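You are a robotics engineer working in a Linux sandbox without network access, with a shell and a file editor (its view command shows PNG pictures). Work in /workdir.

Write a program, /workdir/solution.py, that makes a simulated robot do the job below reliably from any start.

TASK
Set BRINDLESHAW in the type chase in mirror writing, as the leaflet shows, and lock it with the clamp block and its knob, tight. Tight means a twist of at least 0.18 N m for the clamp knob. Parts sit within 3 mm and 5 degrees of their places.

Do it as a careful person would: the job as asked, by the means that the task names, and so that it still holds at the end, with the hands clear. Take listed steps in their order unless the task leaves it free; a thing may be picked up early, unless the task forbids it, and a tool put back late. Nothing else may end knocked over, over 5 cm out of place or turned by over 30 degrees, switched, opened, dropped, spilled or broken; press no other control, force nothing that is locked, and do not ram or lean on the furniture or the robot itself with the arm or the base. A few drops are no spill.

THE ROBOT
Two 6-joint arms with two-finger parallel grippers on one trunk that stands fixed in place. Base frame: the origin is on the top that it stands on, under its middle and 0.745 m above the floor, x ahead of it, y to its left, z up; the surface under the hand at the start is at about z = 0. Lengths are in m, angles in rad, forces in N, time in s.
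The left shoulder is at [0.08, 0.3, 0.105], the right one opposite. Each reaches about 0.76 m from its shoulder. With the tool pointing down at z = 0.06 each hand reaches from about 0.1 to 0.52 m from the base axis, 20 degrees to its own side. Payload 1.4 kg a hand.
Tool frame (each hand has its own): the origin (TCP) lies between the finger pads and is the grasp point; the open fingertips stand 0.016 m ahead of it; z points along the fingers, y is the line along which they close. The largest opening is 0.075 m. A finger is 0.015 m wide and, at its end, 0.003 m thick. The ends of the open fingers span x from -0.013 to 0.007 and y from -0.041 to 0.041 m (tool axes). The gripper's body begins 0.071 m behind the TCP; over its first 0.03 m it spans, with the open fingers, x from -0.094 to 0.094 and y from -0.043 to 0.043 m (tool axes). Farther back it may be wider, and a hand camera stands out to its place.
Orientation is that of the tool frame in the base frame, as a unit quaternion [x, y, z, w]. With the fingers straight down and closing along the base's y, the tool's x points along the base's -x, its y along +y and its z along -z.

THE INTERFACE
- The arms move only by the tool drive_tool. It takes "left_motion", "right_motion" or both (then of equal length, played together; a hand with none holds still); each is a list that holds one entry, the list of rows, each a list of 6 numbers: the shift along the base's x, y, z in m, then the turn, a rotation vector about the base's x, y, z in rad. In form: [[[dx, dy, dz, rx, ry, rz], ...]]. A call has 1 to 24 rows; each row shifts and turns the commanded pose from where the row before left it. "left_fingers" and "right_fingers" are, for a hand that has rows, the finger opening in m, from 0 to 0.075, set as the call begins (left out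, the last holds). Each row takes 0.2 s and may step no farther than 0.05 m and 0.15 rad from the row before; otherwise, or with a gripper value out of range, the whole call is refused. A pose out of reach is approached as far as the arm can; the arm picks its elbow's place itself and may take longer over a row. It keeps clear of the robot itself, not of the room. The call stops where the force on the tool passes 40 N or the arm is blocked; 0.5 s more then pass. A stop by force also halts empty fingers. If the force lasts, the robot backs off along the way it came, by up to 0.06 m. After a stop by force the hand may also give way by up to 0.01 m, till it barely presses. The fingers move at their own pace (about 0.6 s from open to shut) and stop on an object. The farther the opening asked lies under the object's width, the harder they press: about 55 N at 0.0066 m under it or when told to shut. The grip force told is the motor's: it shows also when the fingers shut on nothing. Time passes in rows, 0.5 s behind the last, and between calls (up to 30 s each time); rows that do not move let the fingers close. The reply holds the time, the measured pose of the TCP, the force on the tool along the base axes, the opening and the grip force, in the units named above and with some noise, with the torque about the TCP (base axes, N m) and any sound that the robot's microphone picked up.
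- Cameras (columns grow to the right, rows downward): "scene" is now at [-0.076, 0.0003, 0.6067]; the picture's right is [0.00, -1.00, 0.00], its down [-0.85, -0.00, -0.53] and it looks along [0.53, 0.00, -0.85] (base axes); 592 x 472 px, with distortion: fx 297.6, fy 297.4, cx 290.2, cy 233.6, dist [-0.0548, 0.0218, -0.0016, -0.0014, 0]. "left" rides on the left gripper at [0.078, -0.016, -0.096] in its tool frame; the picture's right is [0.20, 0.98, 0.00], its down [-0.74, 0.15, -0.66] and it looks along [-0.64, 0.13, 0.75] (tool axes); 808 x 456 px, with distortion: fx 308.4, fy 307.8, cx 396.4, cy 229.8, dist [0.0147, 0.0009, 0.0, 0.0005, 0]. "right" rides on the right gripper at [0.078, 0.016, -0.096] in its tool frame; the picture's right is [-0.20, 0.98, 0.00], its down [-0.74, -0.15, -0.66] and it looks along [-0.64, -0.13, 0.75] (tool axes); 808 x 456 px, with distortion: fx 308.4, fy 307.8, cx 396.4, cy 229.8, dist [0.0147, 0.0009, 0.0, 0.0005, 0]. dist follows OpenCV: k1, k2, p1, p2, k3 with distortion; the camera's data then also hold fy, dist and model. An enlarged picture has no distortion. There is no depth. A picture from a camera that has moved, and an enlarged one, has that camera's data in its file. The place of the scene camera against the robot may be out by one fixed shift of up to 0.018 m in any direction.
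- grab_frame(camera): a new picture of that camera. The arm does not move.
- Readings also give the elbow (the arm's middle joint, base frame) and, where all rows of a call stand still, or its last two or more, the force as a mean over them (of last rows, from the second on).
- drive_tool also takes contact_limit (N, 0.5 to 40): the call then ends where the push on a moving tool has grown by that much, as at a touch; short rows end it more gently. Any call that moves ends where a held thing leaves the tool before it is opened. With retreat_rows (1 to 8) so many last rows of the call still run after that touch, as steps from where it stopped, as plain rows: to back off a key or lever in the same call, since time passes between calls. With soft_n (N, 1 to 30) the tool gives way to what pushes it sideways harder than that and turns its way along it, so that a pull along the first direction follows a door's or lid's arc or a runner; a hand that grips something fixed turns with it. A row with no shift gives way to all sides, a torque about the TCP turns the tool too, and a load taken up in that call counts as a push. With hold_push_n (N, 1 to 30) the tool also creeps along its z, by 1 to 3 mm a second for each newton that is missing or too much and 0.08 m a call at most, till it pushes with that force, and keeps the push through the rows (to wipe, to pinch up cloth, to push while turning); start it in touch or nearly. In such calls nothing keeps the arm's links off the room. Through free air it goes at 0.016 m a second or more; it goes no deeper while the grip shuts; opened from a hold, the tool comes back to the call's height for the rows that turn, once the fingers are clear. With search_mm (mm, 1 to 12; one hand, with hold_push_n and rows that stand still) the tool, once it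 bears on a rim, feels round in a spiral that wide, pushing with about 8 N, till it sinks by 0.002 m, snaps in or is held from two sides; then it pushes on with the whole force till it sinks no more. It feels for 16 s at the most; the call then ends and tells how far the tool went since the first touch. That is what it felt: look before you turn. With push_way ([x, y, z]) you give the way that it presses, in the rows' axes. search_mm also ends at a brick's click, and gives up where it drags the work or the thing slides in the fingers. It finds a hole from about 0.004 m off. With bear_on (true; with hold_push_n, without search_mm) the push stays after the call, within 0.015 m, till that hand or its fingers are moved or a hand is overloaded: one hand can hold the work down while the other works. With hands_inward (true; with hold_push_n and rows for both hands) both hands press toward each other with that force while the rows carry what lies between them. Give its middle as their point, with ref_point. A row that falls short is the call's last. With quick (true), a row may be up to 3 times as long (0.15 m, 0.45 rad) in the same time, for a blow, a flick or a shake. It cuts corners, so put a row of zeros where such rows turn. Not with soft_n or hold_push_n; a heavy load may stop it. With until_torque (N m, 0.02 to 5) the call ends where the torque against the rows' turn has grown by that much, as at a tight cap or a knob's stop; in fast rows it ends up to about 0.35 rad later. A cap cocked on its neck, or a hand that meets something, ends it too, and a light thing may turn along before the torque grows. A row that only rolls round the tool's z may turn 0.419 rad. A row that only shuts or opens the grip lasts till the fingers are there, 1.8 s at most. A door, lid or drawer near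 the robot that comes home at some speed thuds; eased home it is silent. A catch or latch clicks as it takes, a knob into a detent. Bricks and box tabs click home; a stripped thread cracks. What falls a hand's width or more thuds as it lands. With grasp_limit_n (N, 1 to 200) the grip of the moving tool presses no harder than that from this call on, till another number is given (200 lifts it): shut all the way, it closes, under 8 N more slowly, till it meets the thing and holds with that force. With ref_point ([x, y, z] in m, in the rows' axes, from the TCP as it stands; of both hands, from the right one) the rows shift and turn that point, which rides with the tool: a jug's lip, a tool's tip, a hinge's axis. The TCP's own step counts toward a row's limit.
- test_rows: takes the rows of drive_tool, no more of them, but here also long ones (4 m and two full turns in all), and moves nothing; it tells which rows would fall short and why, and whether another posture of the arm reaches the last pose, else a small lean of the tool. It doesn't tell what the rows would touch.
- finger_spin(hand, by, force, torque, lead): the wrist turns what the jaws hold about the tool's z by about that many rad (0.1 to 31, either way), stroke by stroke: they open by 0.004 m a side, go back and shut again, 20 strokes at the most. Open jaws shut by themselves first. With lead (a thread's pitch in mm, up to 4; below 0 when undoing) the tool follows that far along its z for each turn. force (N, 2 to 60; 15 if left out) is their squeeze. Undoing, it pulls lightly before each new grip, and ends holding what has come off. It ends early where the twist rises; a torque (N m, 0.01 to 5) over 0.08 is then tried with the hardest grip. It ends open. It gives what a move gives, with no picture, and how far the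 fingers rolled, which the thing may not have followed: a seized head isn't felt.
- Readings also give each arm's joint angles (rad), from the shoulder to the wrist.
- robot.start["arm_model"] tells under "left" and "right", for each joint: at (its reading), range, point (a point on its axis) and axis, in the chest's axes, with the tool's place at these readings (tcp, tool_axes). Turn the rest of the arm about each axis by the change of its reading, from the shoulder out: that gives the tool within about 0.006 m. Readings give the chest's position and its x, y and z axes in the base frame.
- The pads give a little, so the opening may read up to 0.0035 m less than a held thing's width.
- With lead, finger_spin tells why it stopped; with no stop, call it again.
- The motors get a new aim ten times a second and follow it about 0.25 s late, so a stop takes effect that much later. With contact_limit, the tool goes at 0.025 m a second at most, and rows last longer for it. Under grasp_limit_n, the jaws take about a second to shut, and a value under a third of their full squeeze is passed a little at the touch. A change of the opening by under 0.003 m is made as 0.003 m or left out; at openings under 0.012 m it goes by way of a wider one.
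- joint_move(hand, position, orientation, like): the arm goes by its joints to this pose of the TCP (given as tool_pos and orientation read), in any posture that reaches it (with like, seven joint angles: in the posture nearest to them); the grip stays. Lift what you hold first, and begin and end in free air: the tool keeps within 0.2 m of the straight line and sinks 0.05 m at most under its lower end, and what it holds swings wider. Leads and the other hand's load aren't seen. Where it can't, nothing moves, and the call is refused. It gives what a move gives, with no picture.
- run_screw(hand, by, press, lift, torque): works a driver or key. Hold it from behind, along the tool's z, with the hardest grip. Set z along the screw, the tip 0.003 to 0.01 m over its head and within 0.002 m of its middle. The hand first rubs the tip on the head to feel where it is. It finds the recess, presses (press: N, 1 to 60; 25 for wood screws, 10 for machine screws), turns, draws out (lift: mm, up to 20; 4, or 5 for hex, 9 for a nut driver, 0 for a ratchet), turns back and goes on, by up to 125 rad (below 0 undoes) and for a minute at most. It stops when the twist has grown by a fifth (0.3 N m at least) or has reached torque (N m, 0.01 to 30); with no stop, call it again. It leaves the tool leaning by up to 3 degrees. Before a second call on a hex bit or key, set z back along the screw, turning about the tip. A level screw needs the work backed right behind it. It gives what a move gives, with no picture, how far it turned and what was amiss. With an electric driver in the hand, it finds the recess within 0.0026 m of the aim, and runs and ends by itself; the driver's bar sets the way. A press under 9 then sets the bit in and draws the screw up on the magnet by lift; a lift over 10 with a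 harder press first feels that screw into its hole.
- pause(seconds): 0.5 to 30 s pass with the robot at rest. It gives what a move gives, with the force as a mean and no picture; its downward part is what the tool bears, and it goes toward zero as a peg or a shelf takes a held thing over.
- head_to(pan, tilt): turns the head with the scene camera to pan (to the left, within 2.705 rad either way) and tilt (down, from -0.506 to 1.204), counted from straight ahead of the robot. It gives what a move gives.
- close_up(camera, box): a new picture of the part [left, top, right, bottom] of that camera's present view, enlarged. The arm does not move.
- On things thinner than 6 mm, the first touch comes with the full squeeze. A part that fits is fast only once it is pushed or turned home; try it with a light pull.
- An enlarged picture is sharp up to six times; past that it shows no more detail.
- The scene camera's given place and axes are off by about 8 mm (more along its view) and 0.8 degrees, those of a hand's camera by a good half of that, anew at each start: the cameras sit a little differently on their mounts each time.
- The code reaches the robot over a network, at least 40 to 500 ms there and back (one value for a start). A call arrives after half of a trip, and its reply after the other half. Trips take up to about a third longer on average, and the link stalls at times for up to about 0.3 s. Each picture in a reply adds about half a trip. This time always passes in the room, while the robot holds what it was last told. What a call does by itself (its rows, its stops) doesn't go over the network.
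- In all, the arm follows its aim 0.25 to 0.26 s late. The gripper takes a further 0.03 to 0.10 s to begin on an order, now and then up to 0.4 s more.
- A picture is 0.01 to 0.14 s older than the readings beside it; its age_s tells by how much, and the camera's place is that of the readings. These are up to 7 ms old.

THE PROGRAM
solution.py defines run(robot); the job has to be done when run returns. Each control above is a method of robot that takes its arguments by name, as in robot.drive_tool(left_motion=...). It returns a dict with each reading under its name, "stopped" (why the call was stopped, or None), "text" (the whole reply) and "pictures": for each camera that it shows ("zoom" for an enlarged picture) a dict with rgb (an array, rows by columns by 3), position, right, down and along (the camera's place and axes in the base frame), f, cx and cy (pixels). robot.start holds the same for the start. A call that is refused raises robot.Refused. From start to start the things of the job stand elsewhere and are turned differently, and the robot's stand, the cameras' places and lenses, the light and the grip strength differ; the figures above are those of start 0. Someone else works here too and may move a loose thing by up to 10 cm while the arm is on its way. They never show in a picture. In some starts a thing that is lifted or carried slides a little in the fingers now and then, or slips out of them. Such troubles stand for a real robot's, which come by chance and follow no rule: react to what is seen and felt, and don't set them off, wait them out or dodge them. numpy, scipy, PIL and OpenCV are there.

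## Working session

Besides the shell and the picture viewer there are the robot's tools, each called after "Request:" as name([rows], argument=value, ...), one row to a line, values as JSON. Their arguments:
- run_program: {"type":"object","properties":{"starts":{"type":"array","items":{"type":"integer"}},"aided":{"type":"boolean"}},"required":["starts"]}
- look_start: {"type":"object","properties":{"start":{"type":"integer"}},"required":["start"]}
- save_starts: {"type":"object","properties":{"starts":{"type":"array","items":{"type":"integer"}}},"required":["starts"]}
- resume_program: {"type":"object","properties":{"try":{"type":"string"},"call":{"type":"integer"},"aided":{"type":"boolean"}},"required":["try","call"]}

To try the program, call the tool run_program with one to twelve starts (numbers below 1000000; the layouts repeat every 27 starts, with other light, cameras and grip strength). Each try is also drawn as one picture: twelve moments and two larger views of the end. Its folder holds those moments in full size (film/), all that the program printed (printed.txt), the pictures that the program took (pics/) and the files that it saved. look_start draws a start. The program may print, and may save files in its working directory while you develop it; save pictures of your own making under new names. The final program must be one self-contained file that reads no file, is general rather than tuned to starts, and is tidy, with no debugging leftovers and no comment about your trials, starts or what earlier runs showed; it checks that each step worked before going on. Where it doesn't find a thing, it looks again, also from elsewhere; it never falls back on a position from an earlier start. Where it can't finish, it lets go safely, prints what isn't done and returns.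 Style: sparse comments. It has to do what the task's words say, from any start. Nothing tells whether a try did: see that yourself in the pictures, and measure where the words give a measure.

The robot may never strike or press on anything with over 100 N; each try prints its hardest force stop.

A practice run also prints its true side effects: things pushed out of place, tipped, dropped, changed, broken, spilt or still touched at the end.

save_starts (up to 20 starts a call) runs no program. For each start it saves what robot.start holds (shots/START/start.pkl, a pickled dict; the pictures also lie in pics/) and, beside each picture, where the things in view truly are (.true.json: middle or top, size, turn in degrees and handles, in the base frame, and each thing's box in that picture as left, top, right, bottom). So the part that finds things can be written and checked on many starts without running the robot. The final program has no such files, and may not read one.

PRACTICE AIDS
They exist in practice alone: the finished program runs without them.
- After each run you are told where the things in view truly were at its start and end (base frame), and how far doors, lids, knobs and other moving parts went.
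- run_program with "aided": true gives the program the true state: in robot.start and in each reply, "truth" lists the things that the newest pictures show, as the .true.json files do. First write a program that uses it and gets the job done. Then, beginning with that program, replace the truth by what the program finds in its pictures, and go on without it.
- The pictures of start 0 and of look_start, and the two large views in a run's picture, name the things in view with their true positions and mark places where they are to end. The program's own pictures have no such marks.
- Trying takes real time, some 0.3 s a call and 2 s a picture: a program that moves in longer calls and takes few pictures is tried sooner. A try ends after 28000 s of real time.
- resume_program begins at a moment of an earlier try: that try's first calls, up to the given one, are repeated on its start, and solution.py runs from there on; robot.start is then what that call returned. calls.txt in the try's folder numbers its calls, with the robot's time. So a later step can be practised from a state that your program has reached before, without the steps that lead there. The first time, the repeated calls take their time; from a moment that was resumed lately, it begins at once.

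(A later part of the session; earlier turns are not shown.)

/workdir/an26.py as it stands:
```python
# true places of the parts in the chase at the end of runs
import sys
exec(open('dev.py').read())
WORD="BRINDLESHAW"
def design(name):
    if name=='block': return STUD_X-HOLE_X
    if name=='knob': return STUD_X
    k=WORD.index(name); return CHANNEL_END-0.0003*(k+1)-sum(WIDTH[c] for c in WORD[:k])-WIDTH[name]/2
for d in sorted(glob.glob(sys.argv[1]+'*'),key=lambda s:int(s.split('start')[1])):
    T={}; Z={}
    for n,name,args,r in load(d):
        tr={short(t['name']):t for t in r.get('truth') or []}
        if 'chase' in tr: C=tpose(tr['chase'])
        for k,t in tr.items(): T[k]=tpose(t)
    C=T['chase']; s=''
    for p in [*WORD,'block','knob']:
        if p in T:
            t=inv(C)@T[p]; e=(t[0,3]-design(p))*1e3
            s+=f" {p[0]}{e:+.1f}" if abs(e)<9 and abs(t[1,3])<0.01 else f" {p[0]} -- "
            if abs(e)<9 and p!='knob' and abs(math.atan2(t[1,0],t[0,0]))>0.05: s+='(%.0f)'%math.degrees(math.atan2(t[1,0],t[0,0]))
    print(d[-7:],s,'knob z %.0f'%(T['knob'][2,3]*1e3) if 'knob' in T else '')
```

Request:
run_program(starts=[1106,1095,1105,1093,1089,1087,1101,1082,1080,1092,1103,1091], aided=true)

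```text
start 1106: the program ran to its end; ended at 1306 s after 785 calls; force stops 0; side effects: none; picture: runs/052_start1106/film.png
truly, at the start (base frame, m): type chase middle [0.117, -0.126, 0.02], turned -12.0 degrees; letter b type middle [0.238, -0.556, 0.016], turned -62.0 degrees; letter r type middle [0.191, 0.051, 0.016], turned -97.0 degrees; letter i type middle [0.147, 0.132, 0.016], turned -97.0 degrees; letter n type middle [0.214, -0.512, 0.016], turned -62.0 degrees; letter l type middle [0.286, -0.53, 0.016], turned -62.0 degrees; letter e type middle [0.21, 0.2, 0.016], turned -97.0 degrees; letter h type middle [0.198, 0.1, 0.016], turned -97.0 degrees; letter a type middle [0.153, 0.182, 0.016], turned -97.0 degrees; letter w type middle [0.141, 0.082, 0.016], turned -97.0 degrees; clamp block middle [0.268, -0.261, 0.011], turned 52.0 degrees; clamp knob middle [0.386, -0.145, 0.009], turned -9.0 degrees; leaflet middle [0.591, -0.216, 0.133], turned -91.0 degrees; letter t type middle [0.204, 0.15, 0.016], turned -97.0 degrees; right type tray middle [0.25, -0.521, 0.006], turned -62.0 degrees; left type tray middle [0.174, 0.129, 0.006], turned -97.0 degrees
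truly, at the end (base frame, m): type chase middle [0.117, -0.126, 0.02], turned -12.0 degrees; letter b type middle [0.22, -0.148, 0.024], turned -13.0 degrees; letter r type middle [0.205, -0.146, 0.024], turned -12.0 degrees; letter i type middle [0.194, -0.143, 0.024], turned -12.0 degrees; letter n type middle [0.181, -0.14, 0.024], turned -12.0 degrees; letter d type middle [0.166, -0.137, 0.024], turned -12.0 degrees; letter l type middle [0.152, -0.134, 0.024], turned -12.0 degrees; letter e type middle [0.139, -0.131, 0.024], turned -12.0 degrees; letter s type middle [0.126, -0.128, 0.024], turned -12.0 degrees; letter h type middle [0.112, -0.125, 0.024], turned -12.0 degrees; letter a type middle [0.096, -0.121, 0.024], turned -12.0 degrees; letter w type middle [0.077, -0.117, 0.024], turned -12.0 degrees; clamp block middle [0.037, -0.108, 0.022], turned -13.0 degrees; clamp knob middle [0.023, -0.105, 0.042], turned -90.0 degrees; right type tray middle [0.25, -0.521, 0.006], turned -62.0 degrees; letter c type middle [0.309, -0.574, 0.016], turned -62.0 degrees
BRINDLESHAW is set and the knob is tight.
real seconds 1139 cpu 76 calls 785 troubles at []

start 1095: the program ran to its end; ended at 1643 s after 856 calls; force stops 0; side effects: none; picture: runs/052_start1095/film.png
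truly, at the start (base frame, m): type chase middle [0.151, 0.075, 0.02], turned -100.0 degrees; letter b type middle [0.312, -0.317, 0.016], turned -56.0 degrees; letter r type middle [0.271, 0.319, 0.016], turned -95.0 degrees; letter n type middle [0.284, -0.276, 0.016], turned -56.0 degrees; letter d type middle [0.329, -0.246, 0.016], turned -56.0 degrees; letter l type middle [0.357, -0.287, 0.016], turned -56.0 degrees; letter e type middle [0.284, 0.469, 0.016], turned -95.0 degrees; letter s type middle [0.301, -0.204, 0.016], turned -56.0 degrees; letter h type middle [0.275, 0.369, 0.016], turned -95.0 degrees; letter w type middle [0.219, 0.349, 0.016], turned -95.0 degrees; clamp block middle [0.402, 0.206, 0.011], turned 151.0 degrees; clamp knob middle [0.353, 0.143, 0.009], turned -129.0 degrees; letter c type middle [0.385, -0.329, 0.016], turned -56.0 degrees; right type tray middle [0.321, -0.281, 0.006], turned -56.0 degrees; letter t type middle [0.28, 0.419, 0.016], turned -95.0 degrees; left type tray middle [0.251, 0.396, 0.006], turned -95.0 degrees
truly, at the end (base frame, m): type chase middle [0.151, 0.075, 0.02], turned -100.0 degrees; letter b type middle [0.132, -0.029, 0.024], turned -100.0 degrees; letter r type middle [0.135, -0.016, 0.024], turned -100.0 degrees; letter i type middle [0.137, -0.004, 0.024], turned -100.0 degrees; letter n type middle [0.139, 0.009, 0.024], turned -100.0 degrees; letter d type middle [0.142, 0.024, 0.024], turned -100.0 degrees; letter l type middle [0.144, 0.038, 0.024], turned -100.0 degrees; letter e type middle [0.146, 0.051, 0.024], turned -100.0 degrees; letter s type middle [0.149, 0.064, 0.024], turned -100.0 degrees; letter h type middle [0.151, 0.079, 0.024], turned -100.0 degrees; letter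 a type middle [0.154, 0.095, 0.024], turned -99.0 degrees; letter w type middle [0.157, 0.116, 0.024], turned -100.0 degrees; clamp block middle [0.165, 0.156, 0.022], turned -100.0 degrees; clamp knob middle [0.167, 0.17, 0.042], turned -99.0 degrees; letter t type middle [0.28, 0.419, 0.016], turned -95.0 degrees; left type tray middle [0.251, 0.396, 0.006], turned -95.0 degrees
BRINDLESHAW is set and the knob is tight.
real seconds 1341 cpu 74 calls 856 troubles at [441]

start 1105: the program ran to its end; ended at 1426 s after 854 calls; force stops 0; side effects: none; picture: runs/052_start1105/film.png
truly, at the start (base frame, m): type chase middle [0.12, 0.045, 0.02], turned 80.0 degrees; letter b type middle [0.204, -0.448, 0.016], turned -71.0 degrees; letter r type middle [0.29, -0.001, 0.016], turned -90.0 degrees; letter i type middle [0.236, 0.074, 0.016], turned -90.0 degrees; letter n type middle [0.188, -0.401, 0.016], turned -71.0 degrees; letter d type middle [0.238, -0.383, 0.016], turned -71.0 degrees; letter l type middle [0.255, -0.43, 0.016], turned -71.0 degrees; letter e type middle [0.29, 0.149, 0.016], turned -90.0 degrees; letter s type middle [0.222, -0.336, 0.016], turned -71.0 degrees; letter h type middle [0.29, 0.049, 0.016], turned -90.0 degrees; letter a type middle [0.236, 0.124, 0.016], turned -90.0 degrees; letter w type middle [0.236, 0.024, 0.016], turned -90.0 degrees; clamp block middle [0.358, -0.339, 0.011], turned 101.0 degrees; clamp knob middle [0.397, -0.069, 0.009], turned 75.0 degrees; letter c type middle [0.272, -0.477, 0.016], turned -71.0 degrees; right type tray middle [0.221, -0.416, 0.006], turned -71.0 degrees
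truly, at the end (base frame, m): type chase middle [0.12, 0.045, 0.02], turned 80.0 degrees; letter b type middle [0.138, 0.149, 0.024], turned 80.0 degrees; letter r type middle [0.136, 0.135, 0.024], turned 80.0 degrees; letter i type middle [0.134, 0.123, 0.024], turned 80.0 degrees; letter n type middle [0.131, 0.11, 0.024], turned 80.0 degrees; letter d type middle [0.129, 0.095, 0.024], turned 80.0 degrees; letter l type middle [0.126, 0.081, 0.024], turned 80.0 degrees; letter e type middle [0.124, 0.068, 0.024], turned 80.0 degrees; letter s type middle [0.121, 0.055, 0.024], turned 80.0 degrees; letter h type middle [0.12, 0.04, 0.024], turned 80.0 degrees; letter a type middle [0.117, 0.024, 0.024], turned 80.0 degrees; letter w type middle [0.113, 0.005, 0.024], turned 80.0 degrees; clamp block middle [0.106, -0.035, 0.022], turned 80.0 degrees; clamp knob middle [0.104, -0.051, 0.042], turned 25.0 degrees; right type tray middle [0.221, -0.416, 0.006], turned -71.0 degrees; letter c type middle [0.272, -0.477, 0.016], turned -71.0 degrees
BRINDLESHAW is set and the knob is tight.
real seconds 1185 cpu 76 calls 854 troubles at []

start 1093: the program ran to its end; ended at 1506 s after 831 calls; force stops 0; side effects: none; picture: runs/052_start1093/film.png
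truly, at the start (base frame, m): type chase middle [0.173, 0.123, 0.02], turned -2.0 degrees; letter b type middle [0.162, -0.086, 0.016], turned -111.0 degrees; letter r type middle [0.343, 0.352, 0.016], turned -71.0 degrees; letter i type middle [0.267, 0.405, 0.016], turned -71.0 degrees; letter n type middle [0.179, -0.04, 0.016], turned -111.0 degrees; letter d type middle [0.23, -0.059, 0.016], turned -111.0 degrees; letter l type middle [0.212, -0.105, 0.016], turned -111.0 degrees; letter s type middle [0.248, -0.012, 0.016], turned -111.0 degrees; letter h type middle [0.327, 0.399, 0.016], turned -71.0 degrees; letter w type middle [0.284, 0.358, 0.016], turned -71.0 degrees; clamp block middle [0.296, 0.23, 0.011], turned 143.0 degrees; clamp knob middle [0.376, 0.059, 0.009], turned 51.0 degrees; leaflet middle [0.532, 0.305, 0.133], turned -92.0 degrees; left type tray middle [0.293, 0.414, 0.006], turned -71.0 degrees; letter t type middle [0.31, 0.447, 0.016], turned -71.0 degrees; letter c type middle [0.195, -0.152, 0.016], turned -111.0 degrees
truly, at the end (base frame, m): type chase middle [0.173, 0.123, 0.02], turned -2.0 degrees; letter b type middle [0.279, 0.119, 0.024], turned -2.0 degrees; letter r type middle [0.265, 0.12, 0.024], turned -2.0 degrees; letter i type middle [0.253, 0.119, 0.024], turned -2.0 degrees; letter n type middle [0.24, 0.12, 0.024], turned -2.0 degrees; letter d type middle [0.224, 0.121, 0.024], turned -2.0 degrees; letter l type middle [0.21, 0.122, 0.024], turned -2.0 degrees; letter e type middle [0.197, 0.122, 0.024], turned -2.0 degrees; letter s type middle [0.184, 0.122, 0.024], turned -2.0 degrees; letter h type middle [0.169, 0.123, 0.024], turned -2.0 degrees; letter a type middle [0.153, 0.123, 0.024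], turned -2.0 degrees; letter w type middle [0.133, 0.124, 0.024], turned -3.0 degrees; clamp block middle [0.091, 0.126, 0.022], turned -2.0 degrees; clamp knob middle [0.076, 0.126, 0.042], turned 155.0 degrees; letter t type middle [0.31, 0.447, 0.016], turned -71.0 degrees; left type tray middle [0.293, 0.414, 0.006], turned -71.0 degrees
BRINDLESHAW is set and the knob is tight.
real seconds 1197 cpu 61 calls 831 troubles at []

start 1089: the program ran to its end; ended at 1562 s after 877 calls; force stops 0; side effects: none; picture: runs/052_start1089/film.png
truly, at the start (base frame, m): type chase middle [0.42, -0.113, 0.02], turned -91.0 degrees; letter b type middle [0.22, -0.542, 0.016], turned -63.0 degrees; letter r type middle [0.18, -0.076, 0.016], turned -113.0 degrees; letter i type middle [0.16, 0.014, 0.016], turned -113.0 degrees; letter n type middle [0.197, -0.498, 0.016], turned -63.0 degrees; letter l type middle [0.268, -0.518, 0.016], turned -63.0 degrees; letter e type middle [0.24, 0.061, 0.016], turned -113.0 degrees; letter h type middle [0.2, -0.031, 0.016], turned -113.0 degrees; letter a type middle [0.18, 0.06, 0.016], turned -113.0 degrees; letter w type middle [0.141, -0.032, 0.016], turned -113.0 degrees; clamp block middle [0.323, -0.163, 0.011], turned -168.0 degrees; clamp knob middle [0.41, -0.343, 0.009], turned -68.0 degrees; leaflet middle [0.573, -0.171, 0.133], turned -89.0 degrees; right type tray middle [0.233, -0.508, 0.006], turned -63.0 degrees; letter c type middle [0.29, -0.563, 0.016], turned -63.0 degrees; letter t type middle [0.22, 0.015, 0.016], turned -113.0 degrees
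truly, at the end (base frame, m): type chase middle [0.42, -0.113, 0.02], turned -91.0 degrees; letter b type middle [0.418, -0.219, 0.024], turned -91.0 degrees; letter r type middle [0.418, -0.205, 0.024], turned -91.0 degrees; letter i type middle [0.419, -0.193, 0.024], turned -91.0 degrees; letter n type middle [0.419, -0.18, 0.024], turned -91.0 degrees; letter d type middle [0.419, -0.165, 0.024], turned -91.0 degrees; letter l type middle [0.42, -0.151, 0.024], turned -91.0 degrees; letter e type middle [0.42, -0.138, 0.024], turned -91.0 degrees; letter s type middle [0.42, -0.124, 0.024], turned -91.0 degrees; letter h type middle [0.42, -0.109, 0.024], turned -91.0 degrees; letter a type middle [0.421, -0.093, 0.024], turned -91.0 degrees; letter w type middle [0.42, -0.074, 0.024], turned -91.0 degrees; clamp block middle [0.421, -0.032, 0.022], turned -91.0 degrees; clamp knob middle [0.422, -0.017, 0.042], turned -9.0 degrees; right type tray middle [0.233, -0.508, 0.006], turned -63.0 degrees; letter c type middle [0.29, -0.563, 0.016], turned -63.0 degrees
BRINDLESHAW is set and the knob is tight.
real seconds 1349 cpu 85 calls 877 troubles at [68, 103]

start 1087: the program ran to its end; ended at 1470 s after 795 calls; force stops 0; side effects: none; picture: runs/052_start1087/film.png
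truly, at the start (base frame, m): type chase middle [0.243, 0.211, 0.02], turned -82.0 degrees; letter b type middle [0.131, -0.079, 0.016], turned -87.0 degrees; letter i type middle [0.2, 0.485, 0.016], turned -74.0 degrees; letter n type middle [0.129, -0.029, 0.016], turned -87.0 degrees; letter d type middle [0.182, -0.026, 0.016], turned -87.0 degrees; letter l type middle [0.185, -0.076, 0.016], turned -87.0 degrees; letter e type middle [0.231, 0.571, 0.016], turned -74.0 degrees; letter s type middle [0.18, 0.024, 0.016], turned -87.0 degrees; letter a type middle [0.186, 0.533, 0.016], turned -74.0 degrees; clamp block middle [0.427, 0.262, 0.011], turned -117.0 degrees; clamp knob middle [0.379, 0.164, 0.009], turned 48.0 degrees; leaflet middle [0.588, 0.197, 0.133], turned -89.0 degrees; left type tray middle [0.226, 0.492, 0.006], turned -74.0 degrees; letter c type middle [0.187, -0.126, 0.016], turned -87.0 degrees; letter t type middle [0.245, 0.523, 0.016], turned -74.0 degrees; right type tray middle [0.157, -0.052, 0.006], turned -87.0 degrees
truly, at the end (base frame, m): type chase middle [0.243, 0.211, 0.02], turned -82.0 degrees; letter b type middle [0.258, 0.106, 0.024], turned -82.0 degrees; letter r type middle [0.255, 0.12, 0.024], turned -82.0 degrees; letter i type middle [0.254, 0.132, 0.024], turned -82.0 degrees; letter n type middle [0.252, 0.145, 0.024], turned -82.0 degrees; letter d type middle [0.25, 0.16, 0.024], turned -82.0 degrees; letter l type middle [0.248, 0.174, 0.024], turned -82.0 degrees; letter e type middle [0.246, 0.187, 0.024], turned -82.0 degrees; letter s type middle [0.244, 0.201, 0.024], turned -82.0 degrees; letter h type middle [0.242, 0.215, 0.024], turned -81.0 degrees; letter a type middle [0.239, 0.231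, 0.024], turned -81.0 degrees; letter w type middle [0.237, 0.251, 0.024], turned -82.0 degrees; clamp block middle [0.231, 0.292, 0.022], turned -82.0 degrees; clamp knob middle [0.229, 0.307, 0.042], turned -39.0 degrees; left type tray middle [0.226, 0.492, 0.006], turned -74.0 degrees; letter c type middle [0.187, -0.126, 0.016], turned -87.0 degrees
BRINDLESHAW is set and the knob is tight.
real seconds 1154 cpu 65 calls 795 troubles at [116]

start 1101: the program ran to its end; ended at 1489 s after 1004 calls; force stops 0; side effects: none; picture: runs/052_start1101/film.png
truly, at the start (base frame, m): type chase middle [0.171, -0.145, 0.02], turned -14.0 degrees; letter b type middle [0.29, -0.398, 0.016], turned -79.0 degrees; letter r type middle [0.225, 0.138, 0.016], turned -92.0 degrees; letter i type middle [0.174, 0.214, 0.016], turned -92.0 degrees; letter n type middle [0.281, -0.348, 0.016], turned -79.0 degrees; letter d type middle [0.334, -0.339, 0.016], turned -79.0 degrees; letter l type middle [0.343, -0.388, 0.016], turned -79.0 degrees; letter e type middle [0.23, 0.288, 0.016], turned -92.0 degrees; letter s type middle [0.325, -0.289, 0.016], turned -79.0 degrees; letter h type middle [0.227, 0.188, 0.016], turned -92.0 degrees; letter a type middle [0.175, 0.264, 0.016], turned -92.0 degrees; letter w type middle [0.172, 0.164, 0.016], turned -92.0 degrees; clamp block middle [0.409, 0.186, 0.011], turned -177.0 degrees; clamp knob middle [0.441, 0.12, 0.009], turned 161.0 degrees; right type tray middle [0.312, -0.368, 0.006], turned -79.0 degrees; letter c type middle [0.352, -0.437, 0.016], turned -79.0 degrees
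truly, at the end (base frame, m): type chase middle [0.171, -0.145, 0.02], turned -14.0 degrees; letter b type middle [0.274, -0.17, 0.024], turned -14.0 degrees; letter r type middle [0.26, -0.167, 0.024], turned -14.0 degrees; letter i type middle [0.249, -0.164, 0.024], turned -14.0 degrees; letter n type middle [0.236, -0.161, 0.024], turned -14.0 degrees; letter d type middle [0.221, -0.157, 0.024], turned -14.0 degrees; letter l type middle [0.208, -0.154, 0.024], turned -14.0 degrees; letter e type middle [0.195, -0.151, 0.024], turned -14.0 degrees; letter s type middle [0.182, -0.148, 0.024], turned -14.0 degrees; letter h type middle [0.167, -0.144, 0.024], turned -14.0 degrees; letter a type middle [0.152, -0.14, 0.024], turned -14.0 degrees; letter w type middle [0.133, -0.136, 0.024], turned -14.0 degrees; clamp block middle [0.091, -0.125, 0.022], turned -14.0 degrees; clamp knob middle [0.077, -0.122, 0.042], turned 79.0 degrees; right type tray middle [0.312, -0.368, 0.006], turned -79.0 degrees; letter c type middle [0.352, -0.437, 0.016], turned -79.0 degrees
BRINDLESHAW is set and the knob is tight.
real seconds 1302 cpu 100 calls 1004 troubles at [367, 380, 388, 398]

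start 1082: the program ran to its end; ended at 1808 s after 907 calls; force stops 0; side effects: none; picture: runs/052_start1082/film.png
truly, at the start (base frame, m): type chase middle [0.326, -0.223, 0.02], turned 61.0 degrees; letter b type middle [0.146, -0.568, 0.016], turned -51.0 degrees; letter r type middle [0.356, -0.018, 0.016], turned -86.0 degrees; letter i type middle [0.297, 0.054, 0.016], turned -86.0 degrees; letter n type middle [0.115, -0.529, 0.016], turned -51.0 degrees; letter d type middle [0.157, -0.495, 0.016], turned -51.0 degrees; letter l type middle [0.188, -0.534, 0.016], turned -51.0 degrees; letter e type middle [0.346, 0.132, 0.016], turned -86.0 degrees; letter s type middle [0.126, -0.456, 0.016], turned -51.0 degrees; letter h type middle [0.352, 0.032, 0.016], turned -86.0 degrees; letter a type middle [0.294, 0.104, 0.016], turned -86.0 degrees; letter w type middle [0.3, 0.004, 0.016], turned -86.0 degrees; clamp block middle [0.139, -0.247, 0.011], turned 60.0 degrees; clamp knob middle [0.326, -0.439, 0.009], turned 116.0 degrees; leaflet middle [0.569, -0.267, 0.133], turned -98.0 degrees; letter t type middle [0.349, 0.082, 0.016], turned -86.0 degrees
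truly, at the end (base frame, m): type chase middle [0.326, -0.223, 0.02], turned 61.0 degrees; letter b type middle [0.377, -0.13, 0.024], turned 60.0 degrees; letter r type middle [0.37, -0.143, 0.024], turned 60.0 degrees; letter i type middle [0.364, -0.153, 0.024], turned 60.0 degrees; letter n type middle [0.358, -0.164, 0.024], turned 60.0 degrees; letter d type middle [0.351, -0.178, 0.024], turned 60.0 degrees; letter l type middle [0.344, -0.19, 0.024], turned 60.0 degrees; letter e type middle [0.338, -0.202, 0.024], turned 60.0 degrees; letter s type middle [0.331, -0.214, 0.024], turned 60.0 degrees; letter h type middle [0.324, -0.227, 0.024], turned 60.0 degrees; letter a type middle [0.316, -0.241, 0.024], turned 60.0 degrees; letter w type middle [0.307, -0.258, 0.024], turned 60.0 degrees; clamp block middle [0.286, -0.295, 0.022], turned 61.0 degrees; clamp knob middle [0.28, -0.308, 0.042], turned 97.0 degrees; right type tray middle [0.152, -0.532, 0.006], turned -51.0 degrees; letter c type middle [0.22, -0.574, 0.016], turned -51.0 degrees
BRINDLESHAW is set and the knob is tight.
real seconds 1342 cpu 120 calls 907 troubles at [304, 540, 720]

start 1080: the program ran to its end; ended at 1390 s after 892 calls; force stops 0; side effects: none; picture: runs/052_start1080/film.png
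truly, at the start (base frame, m): type chase middle [0.193, 0.12, 0.02], turned -75.0 degrees; letter b type middle [0.209, -0.255, 0.016], turned -101.0 degrees; letter r type middle [0.389, 0.195, 0.016], turned -91.0 degrees; letter i type middle [0.336, 0.271, 0.016], turned -91.0 degrees; letter n type middle [0.219, -0.206, 0.016], turned -101.0 degrees; letter d type middle [0.272, -0.217, 0.016], turned -101.0 degrees; letter l type middle [0.262, -0.266, 0.016], turned -101.0 degrees; letter e type middle [0.391, 0.345, 0.016], turned -91.0 degrees; letter s type middle [0.282, -0.168, 0.016], turned -101.0 degrees; letter h type middle [0.39, 0.245, 0.016], turned -91.0 degrees; letter a type middle [0.337, 0.321, 0.016], turned -91.0 degrees; letter w type middle [0.336, 0.221, 0.016], turned -91.0 degrees; clamp block middle [0.419, -0.031, 0.011], turned 20.0 degrees; clamp knob middle [0.241, -0.074, 0.009], turned 82.0 degrees; letter t type middle [0.391, 0.295, 0.016], turned -91.0 degrees; left type tray middle [0.363, 0.27, 0.006], turned -91.0 degrees
truly, at the end (base frame, m): type chase middle [0.193, 0.12, 0.02], turned -75.0 degrees; letter b type middle [0.22, 0.018, 0.024], turned -75.0 degrees; letter r type middle [0.217, 0.032, 0.024], turned -75.0 degrees; letter i type middle [0.213, 0.043, 0.024], turned -75.0 degrees; letter n type middle [0.21, 0.056, 0.024], turned -75.0 degrees; letter d type middle [0.206, 0.071, 0.024], turned -75.0 degrees; letter l type middle [0.202, 0.084, 0.024], turned -75.0 degrees; letter e type middle [0.2, 0.097, 0.024], turned -75.0 degrees; letter s type middle [0.196, 0.11, 0.024], turned -75.0 degrees; letter h type middle [0.192, 0.124, 0.024], turned -75.0 degrees; letter a type middle [0.188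, 0.14, 0.024], turned -75.0 degrees; letter w type middle [0.183, 0.159, 0.024], turned -75.0 degrees; clamp block middle [0.173, 0.199, 0.022], turned -75.0 degrees; clamp knob middle [0.169, 0.214, 0.042], turned -78.0 degrees; letter c type middle [0.252, -0.315, 0.016], turned -101.0 degrees; right type tray middle [0.24, -0.236, 0.006], turned -101.0 degrees
BRINDLESHAW is set and the knob is tight.
real seconds 1175 cpu 72 calls 892 troubles at [376]

start 1092: the program ran to its end; ended at 1556 s after 865 calls; force stops 0; side effects: none; picture: runs/052_start1092/film.png
truly, at the start (base frame, m): type chase middle [0.183, 0.163, 0.02], turned -99.0 degrees; letter b type middle [0.132, -0.146, 0.016], turned -90.0 degrees; letter r type middle [0.179, 0.449, 0.016], turned -121.0 degrees; letter i type middle [0.171, 0.541, 0.016], turned -121.0 degrees; letter n type middle [0.132, -0.096, 0.016], turned -90.0 degrees; letter d type middle [0.186, -0.096, 0.016], turned -90.0 degrees; letter l type middle [0.186, -0.146, 0.016], turned -90.0 degrees; letter e type middle [0.256, 0.578, 0.016], turned -121.0 degrees; letter s type middle [0.186, -0.046, 0.016], turned -90.0 degrees; letter h type middle [0.205, 0.492, 0.016], turned -121.0 degrees; letter a type middle [0.196, 0.584, 0.016], turned -121.0 degrees; letter w type middle [0.146, 0.498, 0.016], turned -121.0 degrees; clamp block middle [0.388, 0.33, 0.011], turned -108.0 degrees; clamp knob middle [0.305, 0.061, 0.009], turned 63.0 degrees; leaflet middle [0.548, 0.276, 0.133], turned -96.0 degrees; letter c type middle [0.185, -0.196, 0.016], turned -90.0 degrees
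truly, at the end (base frame, m): type chase middle [0.183, 0.163, 0.02], turned -99.0 degrees; letter b type middle [0.166, 0.059, 0.024], turned -99.0 degrees; letter r type middle [0.168, 0.073, 0.024], turned -99.0 degrees; letter i type middle [0.17, 0.084, 0.024], turned -99.0 degrees; letter n type middle [0.172, 0.097, 0.024], turned -99.0 degrees; letter d type middle [0.174, 0.112, 0.024], turned -99.0 degrees; letter l type middle [0.177, 0.126, 0.024], turned -99.0 degrees; letter e type middle [0.179, 0.139, 0.024], turned -99.0 degrees; letter s type middle [0.181, 0.153, 0.024], turned -99.0 degrees; letter h type middle [0.184, 0.167, 0.024], turned -99.0 degrees; letter a type middle [0.186, 0.183, 0.024], turned -99.0 degrees; letter w type middle [0.189, 0.202, 0.024], turned -99.0 degrees; clamp block middle [0.196, 0.244, 0.022], turned -99.0 degrees; clamp knob middle [0.198, 0.258, 0.042], turned 151.0 degrees; letter t type middle [0.23, 0.535, 0.016], turned -121.0 degrees; left type tray middle [0.194, 0.527, 0.006], turned -121.0 degrees
BRINDLESHAW is set and the knob is tight.
real seconds 1245 cpu 65 calls 865 troubles at []

start 1103: the program ran to its end; ended at 1274 s after 870 calls; force stops 0; side effects: none; picture: runs/052_start1103/film.png
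truly, at the start (base frame, m): type chase middle [0.156, 0.017, 0.02], turned -98.0 degrees; letter r type middle [0.359, 0.261, 0.016], turned -67.0 degrees; letter i type middle [0.28, 0.309, 0.016], turned -67.0 degrees; letter n type middle [0.168, -0.307, 0.016], turned -90.0 degrees; letter d type middle [0.222, -0.307, 0.016], turned -90.0 degrees; letter l type middle [0.222, -0.357, 0.016], turned -90.0 degrees; letter e type middle [0.301, 0.399, 0.016], turned -67.0 degrees; letter s type middle [0.222, -0.257, 0.016], turned -90.0 degrees; letter h type middle [0.34, 0.307, 0.016], turned -67.0 degrees; letter a type middle [0.261, 0.355, 0.016], turned -67.0 degrees; letter w type middle [0.3, 0.263, 0.016], turned -67.0 degrees; clamp block middle [0.4, 0.041, 0.011], turned -68.0 degrees; clamp knob middle [0.29, -0.024, 0.009], turned -10.0 degrees; letter t type middle [0.32, 0.353, 0.016], turned -67.0 degrees; left type tray middle [0.305, 0.319, 0.006], turned -67.0 degrees; right type tray middle [0.195, -0.332, 0.006], turned -90.0 degrees
truly, at the end (base frame, m): type chase middle [0.156, 0.017, 0.02], turned -98.0 degrees; letter b type middle [0.142, -0.087, 0.024], turned -98.0 degrees; letter r type middle [0.144, -0.073, 0.024], turned -98.0 degrees; letter i type middle [0.145, -0.06, 0.024], turned -98.0 degrees; letter n type middle [0.147, -0.048, 0.024], turned -98.0 degrees; letter d type middle [0.149, -0.032, 0.024], turned -98.0 degrees; letter l type middle [0.151, -0.018, 0.024], turned -98.0 degrees; letter e type middle [0.153, -0.005, 0.024], turned -98.0 degrees; letter s type middle [0.155, 0.008, 0.024], turned -98.0 degrees; letter h type middle [0.157, 0.024, 0.024], turned -98.0 degrees; letter a type middle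 [0.159, 0.04, 0.024], turned -98.0 degrees; letter w type middle [0.162, 0.059, 0.024], turned -98.0 degrees; clamp block middle [0.167, 0.099, 0.022], turned -98.0 degrees; clamp knob middle [0.169, 0.113, 0.042], turned 73.0 degrees; letter c type middle [0.223, -0.407, 0.016], turned -90.0 degrees; right type tray middle [0.195, -0.332, 0.006], turned -90.0 degrees
BRINDLESHAW is set and the knob is tight.
real seconds 1137 cpu 125 calls 870 troubles at [355, 361, 425, 440]

start 1091: the program ran to its end; ended at 1517 s after 806 calls; force stops 0; side effects: none; picture: runs/052_start1091/film.png
truly, at the start (base frame, m): type chase middle [0.217, -0.189, 0.02], turned 96.0 degrees; letter b type middle [0.126, -0.559, 0.016], turned -85.0 degrees; letter r type middle [0.329, 0.051, 0.016], turned -75.0 degrees; letter i type middle [0.258, 0.11, 0.016], turned -75.0 degrees; letter n type middle [0.122, -0.509, 0.016], turned -85.0 degrees; letter d type middle [0.176, -0.504, 0.016], turned -85.0 degrees; letter l type middle [0.18, -0.554, 0.016], turned -85.0 degrees; letter e type middle [0.291, 0.196, 0.016], turned -75.0 degrees; letter h type middle [0.317, 0.099, 0.016], turned -75.0 degrees; letter a type middle [0.245, 0.158, 0.016], turned -75.0 degrees; letter w type middle [0.271, 0.061, 0.016], turned -75.0 degrees; clamp block middle [0.355, -0.231, 0.011], turned -93.0 degrees; clamp knob middle [0.403, -0.417, 0.009], turned -30.0 degrees; letter t type middle [0.304, 0.148, 0.016], turned -75.0 degrees; leaflet middle [0.586, -0.171, 0.133], turned -93.0 degrees; left type tray middle [0.284, 0.116, 0.006], turned -75.0 degrees
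truly, at the end (base frame, m): type chase middle [0.217, -0.189, 0.02], turned 96.0 degrees; letter b type middle [0.207, -0.083, 0.024], turned 95.0 degrees; letter r type middle [0.208, -0.098, 0.024], turned 95.0 degrees; letter i type middle [0.209, -0.11, 0.024], turned 95.0 degrees; letter n type middle [0.211, -0.122, 0.024], turned 95.0 degrees; letter d type middle [0.212, -0.138, 0.024], turned 95.0 degrees; letter l type middle [0.214, -0.152, 0.024], turned 95.0 degrees; letter e type middle [0.215, -0.165, 0.024], turned 95.0 degrees; letter s type middle [0.216, -0.178, 0.024], turned 95.0 degrees; letter h type middle [0.217, -0.193, 0.024], turned 96.0 degrees; letter a type middle [0.22, -0.209, 0.024], turned 96.0 degrees; letter w type middle [0.221, -0.229, 0.024], turned 96.0 degrees; clamp block middle [0.225, -0.271, 0.022], turned 96.0 degrees; clamp knob middle [0.227, -0.285, 0.042], turned 2.0 degrees; right type tray middle [0.151, -0.531, 0.006], turned -85.0 degrees; letter c type middle [0.185, -0.604, 0.016], turned -85.0 degrees
BRINDLESHAW is set and the knob is tight.
real seconds 1172 cpu 77 calls 806 troubles at [335]
```

```bash
cd /workdir && cp final_v15.py solution.py && for d in runs/052_*; do echo == $d; grep -E "TROUBLE|LIMIT|WRONG|OVERRULED|MOVED [0-9]{3}|IN CHANNEL" $d/notes.txt | sed "s/; the commanded.*//" | cut -c1-130; done; python3 an26.py runs/052_; grep -c " SET [A-Z] " runs/05[02]_*/notes.txt | sed 's/runs.//;s/.notes.txt//' | tr '\n' ' '
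```

```text
== runs/052_start1080
376 TROUBLE Trouble('H cannot be set from here')
== runs/052_start1082
304 TROUBLE Trouble('L cannot be set from here')
540 TROUBLE Stopped('stopped in row 8 (right hand): the held thing left the tool
720 LIMIT [1326.4  691.2 1309.3  543.2 1102.8 -599.1] 0.0012934655025694016
720 TROUBLE Stopped('out of reach')
== runs/052_start1087
116 TROUBLE Trouble('R cannot be set from here')
== runs/052_start1089
68 TROUBLE Trouble('B is not where it was')
103 TROUBLE Stopped('stopped in row 5 (right hand): the held thing left the tool
== runs/052_start1091
335 TROUBLE Trouble('E is not where it was')
507 IN CHANNEL 0.71 [-0.0 -0.6  0.1 -0.8  0.2  0.4]
== runs/052_start1092
== runs/052_start1093
== runs/052_start1095
441 TROUBLE Trouble('H cannot be set from here')
== runs/052_start1101
361 IN CHANNEL 0.4 [ 0.0 -2.1 -1.3  0.4  0.1 -0.3]
364 IN CHANNEL 0.41 [ 0.0 -2.2 -0.9  0.3 -0.1  0.0]
367 IN CHANNEL 0.39 [-0.6 -2.0  0.0  0.0 -0.0 -0.3]
367 TROUBLE Trouble('E is not seen in the chase')
380    truth E [ 28.9  -6.8   0.4 177.2] WRONG
380 TROUBLE Trouble('E lies another way up')
385 IN CHANNEL 0.3 [-0.0  4.3 -0.7  0.2 -0.4 -2.4]
388 TROUBLE Trouble('E is not where it was')
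398 TROUBLE Trouble('E lies another way up')
== runs/052_start1103
355 LIMIT [ 460.1 -495.4 2363.5 1368.9 1732.1 -872.2] 0.009630398795322995
355 TROUBLE Stopped('out of reach')
361 LIMIT [  351.9  -638.8  2488.6  1277.2  1588.3 -1212.0] 0.004974393613717787
361 TROUBLE Stopped('out of reach')
425 TROUBLE Stopped('stopped in row 9 (right hand): the held thing left the tool
440 TROUBLE Trouble('D2 is not where it was')
== runs/052_start1105
== runs/052_start1106
art1080  B-0.8 R-0.7 I-0.1 N-0.4 D-0.1 L+0.6 E+0.8 S+1.2 H+1.6 A+1.6 W+1.5 b+1.0 k+0.5 knob z 33
art1082  B-0.2 R-0.6 I+0.0 N+0.5 D+0.7 L+1.1 E+1.0 S+1.1 H+1.2 A+1.6 W+2.0 b+0.1 k+0.9 knob z 33
art1087  B-0.2 R-0.1 I+0.1 N-0.0 D+0.7 L+0.9 E+1.0 S+0.8 H+1.6 A+1.9 W+1.3 b+0.6 k+0.5 knob z 33
art1089  B-0.3 R+0.1 I+0.4 N+0.4 D+1.2 L+1.5 E+1.8 S+1.8 H+1.7 A+2.2 W+2.8 b+1.4 k+1.5 knob z 33
art1091  B+0.2 R-0.5 I-0.2 N+0.6 D+0.5 L+0.6 E+0.9 S+1.8 H+1.7 A+2.0 W+1.6 b+0.1 k+1.0 knob z 33
art1092  B-0.9 R-0.7 I+0.4 N+0.3 D+1.0 L+1.0 E+1.1 S+1.0 H+1.6 A+2.0 W+2.3 b+0.4 k+1.3 knob z 33
art1093  B-0.2 R+0.1 I+0.5 N+0.4 D+0.3 L+0.5 E+0.8 S+1.8 H+1.7 A+2.2 W+1.8 b+0.4 k+0.5 knob z 33
art1095  B-0.6 R+0.5 I+0.6 N+0.5 D+1.0 L+1.2 E+1.3 S+2.0 H+1.7 A+2.0 W+0.4 b+0.2 k+1.2 knob z 33
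art1101  B-0.3 R-0.2 I+0.7 N+0.3 D+0.6 L+1.6 E+1.5 S+2.2 H+1.6 A+2.6 W+2.7 b-0.0 k+0.7 knob z 33
art1103  B-1.3 R-1.1 I-1.8 N-1.0 D-1.3 L-1.1 E-1.0 S-0.2 H-1.4 A-1.0 W-0.6 b-0.3 k+0.6 knob z 33
art1105  B-0.7 R-0.5 I-0.4 N-0.7 D+0.0 L+0.0 E+0.1 S+0.8 H+0.8 A+1.0 W+1.2 b+1.2 k+0.2 knob z 33
art1106  B-0.9 R-1.7 I-0.8 N-1.1 D-0.6 L-0.6 E-0.7 S-0.0 H+0.6 A+0.6 W+0.8 b+0.5 k+1.2 knob z 33
050_start278:11 050_start279:11 050_start281:11 050_start282:11 050_start284:11 050_start285:11 050_start287:11 050_start289:11 050_start297:11 050_start298:11 050_start299:11 050_start300:12 052_start1080:11 052_start1082:11 052_start1087:11 052_start1089:11 052_start1091:11 052_start1092:11 052_start1093:11 052_start1095:11 052_start1101:12 052_start1103:11 052_start1105:11 052_start1106:11 
```

```bash
cd /workdir && awk '$1>=325 && $1<=402' runs/052_start1101/notes.txt | grep -vE "settle|route|truth chase|follow chase" | cut -c1-140 | head -90
```

```text
330 follow L 0.94 0.94 54 [ 2.3 -0.2 -0.2 -0.2  0.6 -0.1]
330    truth L [-1.5  0.4  0.4  0.2] 
330 misjudged 1.8
330 SET L [ 0.8  0.3 -0.9  0.1  0.1 -0.2]
330 direct E left 0.81 [0.0 2.8 0.0]
335 verify left E 0.88 0.86 101 [ 1.2 -0.4 -0.6 -1.0  0.0 -1.8]
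335 verify left L 0.14 0.16 104 [-0.1 -1.0  0.8 -0.1 -0.1  0.4]
335 verify left I 0.18 0.19 96 [-0.3 -1.7  0.8 -0.1  0.4  0.3]
335    truth E [-3.2  0.0  0.1 -0.1] 
337 follow E 0.89 0.87 98 [ 0.7  0.1 -0.4 -0.6 -0.5  0.1]
337    truth E [-3.2  0.4 -0.0 -0.1] 
338 at grasp [-0.6 -0.0  0.1  0.2  0.1  0.1] [ 1.7 -5.0 -0.0 -1.0  3.0  2.9]
339 gripped 0.02 55.2
341 held E 1 0.71 70 [ 0.7  0.1  0.5 -0.1 -1.2  0.1]
341 grip low, front 11.6 0.9
346 held E 1 0.77 70 [-0.3 -0.1  0.2 -0.1  0.0 -0.3]
346 grip low, front 11.4 0.6
350 held E 1 0.86 68 [-0.3 -0.1 -0.0 -0.3  0.6 -0.1]
350 IN CHASE [-6.2  0.9 11.1] [ 0.8 -2.4 -0.7]
351 slide 6.8 1.0 [-0.6  0.7] [ 1.5 -3.2  0.8]
352 slide -0.4 1.8 [0.1 4.9] [-1.0  4.2 -1.6]
355 held E 1 0.81 53 [ 0.2  0.0 -0.3 -0.1  0.6  0.1]
355 IN CHASE [-1.0 -0.4  5.3] [ 0.8  1.9 -1.2]
355 slide 1.0 1.8 [-0.4  5.3] [ 0.8  1.9 -1.2]
361 follow E 0.4 0.62 79 [ 2.6 -1.9 -0.5  0.1  0.2 -0.0]
361 IN CHANNEL 0.4 [ 0.0 -2.1 -1.3  0.4  0.1 -0.3]
364 follow E 0.41 0.63 79 [ 2.3 -2.0 -0.1  0.1  0.0  0.3]
364 IN CHANNEL 0.41 [ 0.0 -2.2 -0.9  0.3 -0.1  0.0]
367 follow E 0.34 0.55 79 [ 2.7  5.1  0.1 -0.0  0.0  0.2]
367 IN CHANNEL 0.39 [-0.6 -2.0  0.0  0.0 -0.0 -0.3]
367 TROUBLE Trouble('E is not seen in the chase')
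375 FALLEN left E2 0.85 65 [ 172.4 -145.7   21.9] [  1.4  -1.5 166.9]
375 NEW E2
375 ASKEW E2 160 [  1.5  -1.7 166.9] [ 172.3 -145.6   22.0]
375    truth E2 [ 172.4 -145.8   28.6] [  1.5  -1.8 166.9] ([0.178, -0.147, 0.019], 90, 166.0, [0.012, 0.025])
375 direct E2 right 1.14 [ 3.0 -0.0 -1.0]
380 verify right E 0.57 0.74 77 [ 0.4  0.9 -0.8 -0.5  0.0 -1.6]
380 NEW E
380    truth E [ 28.9  -6.8   0.4 177.2] WRONG
380 TROUBLE Trouble('E lies another way up')
382 direct E right 0.54 [3.1 0.0 0.0]
385 follow E 0.3 0.25 81 [ 4.3 -1.4  0.2  0.1 -0.4  0.5]
385 IN CHANNEL 0.3 [-0.0  4.3 -0.7  0.2 -0.4 -2.4]
388 TROUBLE Trouble('E is not where it was')
395 FALLEN right E0 0.88 62 [ 175.4 -146.1   14.9] [  0.6  -2.0 165.7]
395 NEW E0
395    truth E0 [ 175.4 -149.0   19.3] [  0.3  -0.1 165.8] ([0.178, -0.147, 0.019], 90, 166.0, [0.012, 0.025])
395 relay E0 right 3.27 [3.1 0.0 0.0] 0.11 [240.0 -80.0]
398 FALLEN right E2 0.87 100 [ 178.0 -145.9   13.3] [  0.5  -0.3 165.9]
398 NEW E2
398    truth E2 [ 178.4 -146.3   19.1] [  0.1   0.0 165.9] ([0.178, -0.147, 0.019], 90, 166.0, [0.012, 0.025])
398 TROUBLE Trouble('E lies another way up')
400 relay E2 right 3.65 [3.1 0.0 0.0] 0.11 [240.0 -80.0]
402 verify right L 0.54 0.62 54 [ 0.3  1.2 -0.7 -0.2 -0.0  0.3]
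402 FALLEN right E2 0.9 101 [ 177.7 -146.4   13.5] [  0.9  -1.4 166.2]
402    truth E2 [ 178.4 -147.2   19.2] [  0.2  -0.1 166.0] ([0.178, -0.147, 0.019], 90, 166.0, [0.012, 0.025])
```

```bash
cd /workdir && awk '$1>=335 && $1<=445' runs/052_start1103/notes.txt | grep -vE "settle|truth chase|follow chase|verify|slide" | cut -c1-150 | head -70
```

```text
337 held I 1 0.7 54 [-1.2 -0.2  0.6 -0.3  1.6 -0.4]
337 IN CHASE [-7.8 -0.4 14.3] [0.5 1.2 0.4]
342 held I 1 0.78 36 [ 0.4  0.1 -0.6  0.1 -0.1 -0.2]
342 IN CHASE [-1.3  0.1 -0.0] [-0.4 -0.2  1.0]
346 held I 1 0.77 35 [ 0.2  0.0 -0.1 -0.0  0.0 -0.1]
346 IN CHASE [0.5 0.3 1.7] [-0.9  1.4 -1.0]
352 follow I 0.9 0.91 50 [ 1.0  0.3  0.6 -0.1 -0.1  0.6]
352    truth I [ 3.5 -0.5  0.5  0.6] 
352 misjudged 0.2
352 SET I [ 0.9  0.1 -0.3  0.5  0.0  0.6]
352 route left 0 31 [np.float64(0.083), np.float64(0.069)]
354 route right 0 22 [np.float64(0.071), np.float64(0.016)]
355 LIMIT [ 460.1 -495.4 2363.5 1368.9 1732.1 -872.2] 0.009630398795322995
355 STOPPED out of reach [ 161.8  -49.2   75.5  -22.9   38.3 -103.0]
355 TROUBLE Stopped('out of reach')
358 reset aim True [-2.6  1.0 -0.4  1.6 -1.5  0.4]
358 route right 0 6 [np.float64(0.014), np.float64(0.009)]
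360    truth N [ 1.9 -0.5 -0.1  0.1] 
361 LIMIT [  351.9  -638.8  2488.6  1277.2  1588.3 -1212.0] 0.004974393613717787
361 STOPPED out of reach [  8.4   6.9  81.3 -71.6  13.0 -13.3]
361 TROUBLE Stopped('out of reach')
364 relay N right 3.74 [2.8 0.0 0.0] 0.07 [220.0 -60.0]
365 reset aim True [ 0.0 -2.2  0.9 -1.3  1.0 -0.0]
365 route right 0 6 [np.float64(0.006), np.float64(0.026)]
367    truth N [ 1.8 -1.0 -0.0 -0.2] 
369 follow N 0.81 0.77 123 [ 0.0 -0.3  0.2 -0.1  0.0  0.1]
369    truth N [ 1.7 -1.0 -0.0 -0.2] 
370 at grasp [ 0.8  0.7 -0.2 -0.1  0.1  0.0] [-0.1 -4.4 -1.7  1.8  2.5  0.1]
371 gripped 0.0202 51.9
373 held N 1 0.69 68 [-2.1  0.1  0.1 -1.2  0.3 -0.0]
373 grip low, front 14.3 -4.8
373 route right 0 40 [np.float64(0.032), np.float64(0.122)]
377 held N 1 0.67 66 [ 0.1 -0.1  0.2 -1.1  0.3  0.4]
383    truth N [-0.1  1.8 -0.1 -0.1] 
383 direct N right 0.1 [ 3.1 -0.0 -0.3]
383 route right 0 3 [np.float64(0.125), np.float64(0.104)]
385    truth N [-0.4  1.2 -0.2  0.2] 
388 follow N 0.74 0.78 103 [-0.1 -0.0 -0.5  0.2  0.6  0.3]
388    truth N [ 0.0  1.0 -0.2  0.3] 
391 follow N 0.75 0.78 110 [ 0.1  0.0 -0.2 -0.0  0.4 -0.0]
391    truth N [ 0.3  1.0 -0.2  0.2] 
393 follow N 0.75 0.78 110 [-0.2 -0.0 -0.1 -0.0  0.2  0.0]
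393    truth N [ 0.3  1.1 -0.2  0.3] 
394 at grasp [-0.3  1.7  0.7  0.0  0.1  0.3] [-0.3  0.8 -6.2  4.3  1.0  1.1]
395 gripped 0.0202 52.0
397 held N 1 0.72 68 [-1.1  0.2 -0.5  0.3  0.3 -0.4]
397 grip low, front 10.7 0.9
397 route right 0 24 [np.float64(0.104), np.float64(0.071)]
402 held N 1 0.68 68 [ 0.0  0.0 -0.0  0.1 -0.1 -0.1]
402 grip low, front 10.7 0.8
405 held N 1 0.79 68 [ 0.4 -0.2  0.4 -0.4 -0.1  0.1]
405 IN CHASE [-5.5 -0.7 16.8] [0.6 0.3 0.8]
410 held N 1 0.76 43 [-0.4  0.2 -0.6  0.2 -0.1 -0.0]
410 IN CHASE [-1.5 -0.2  0.3] [ 0.3 -1.4 -0.9]
416 follow N 0.9 0.9 87 [-0.1  0.3 -1.0  0.2  0.7 -0.1]
416    truth N [ 0.3  0.0  0.2 -0.1] 
416 misjudged 0.3
416 SET N [-1.3 -0.0 -0.6  0.7  0.2 -0.1]
416 direct D right 0.02 [3.1 0.0 0.0]
416 route right 0 17 [np.float64(0.093), np.float64(0.059)]
418    truth D [ 2.0  0.3 -0.1  0.0] 
420 follow D 0.83 0.78 112 [-0.9  0.2  0.3 -0.0  0.3  0.1]
420    truth D [ 1.9  0.3 -0.0  0.0] 
421 at grasp [-1.4 -2.0  0.2 -0.2 -0.1 -0.1] [ 1.0 -0.4 -2.7  0.2  2.3  2.0]
422 gripped 0.0202 52.7
424 held D 1 0.81 79 [-1.3 -0.0 -1.0 -0.4  0.5 -0.4]
424 grip low, front 11.6 1.2
424 route right 0 17 [np.float64(0.061), np.float64(0.073)]
425 STOPPED stopped in row 9 (right hand): the held thing left the tool; the commanded pose is now the measured one [ 558.5  348.8 -328.5  -36.6   -5.
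425 TROUBLE Stopped('stopped in row 9 (right hand): the held thing left the tool; the commanded pose is now the measured one')
```

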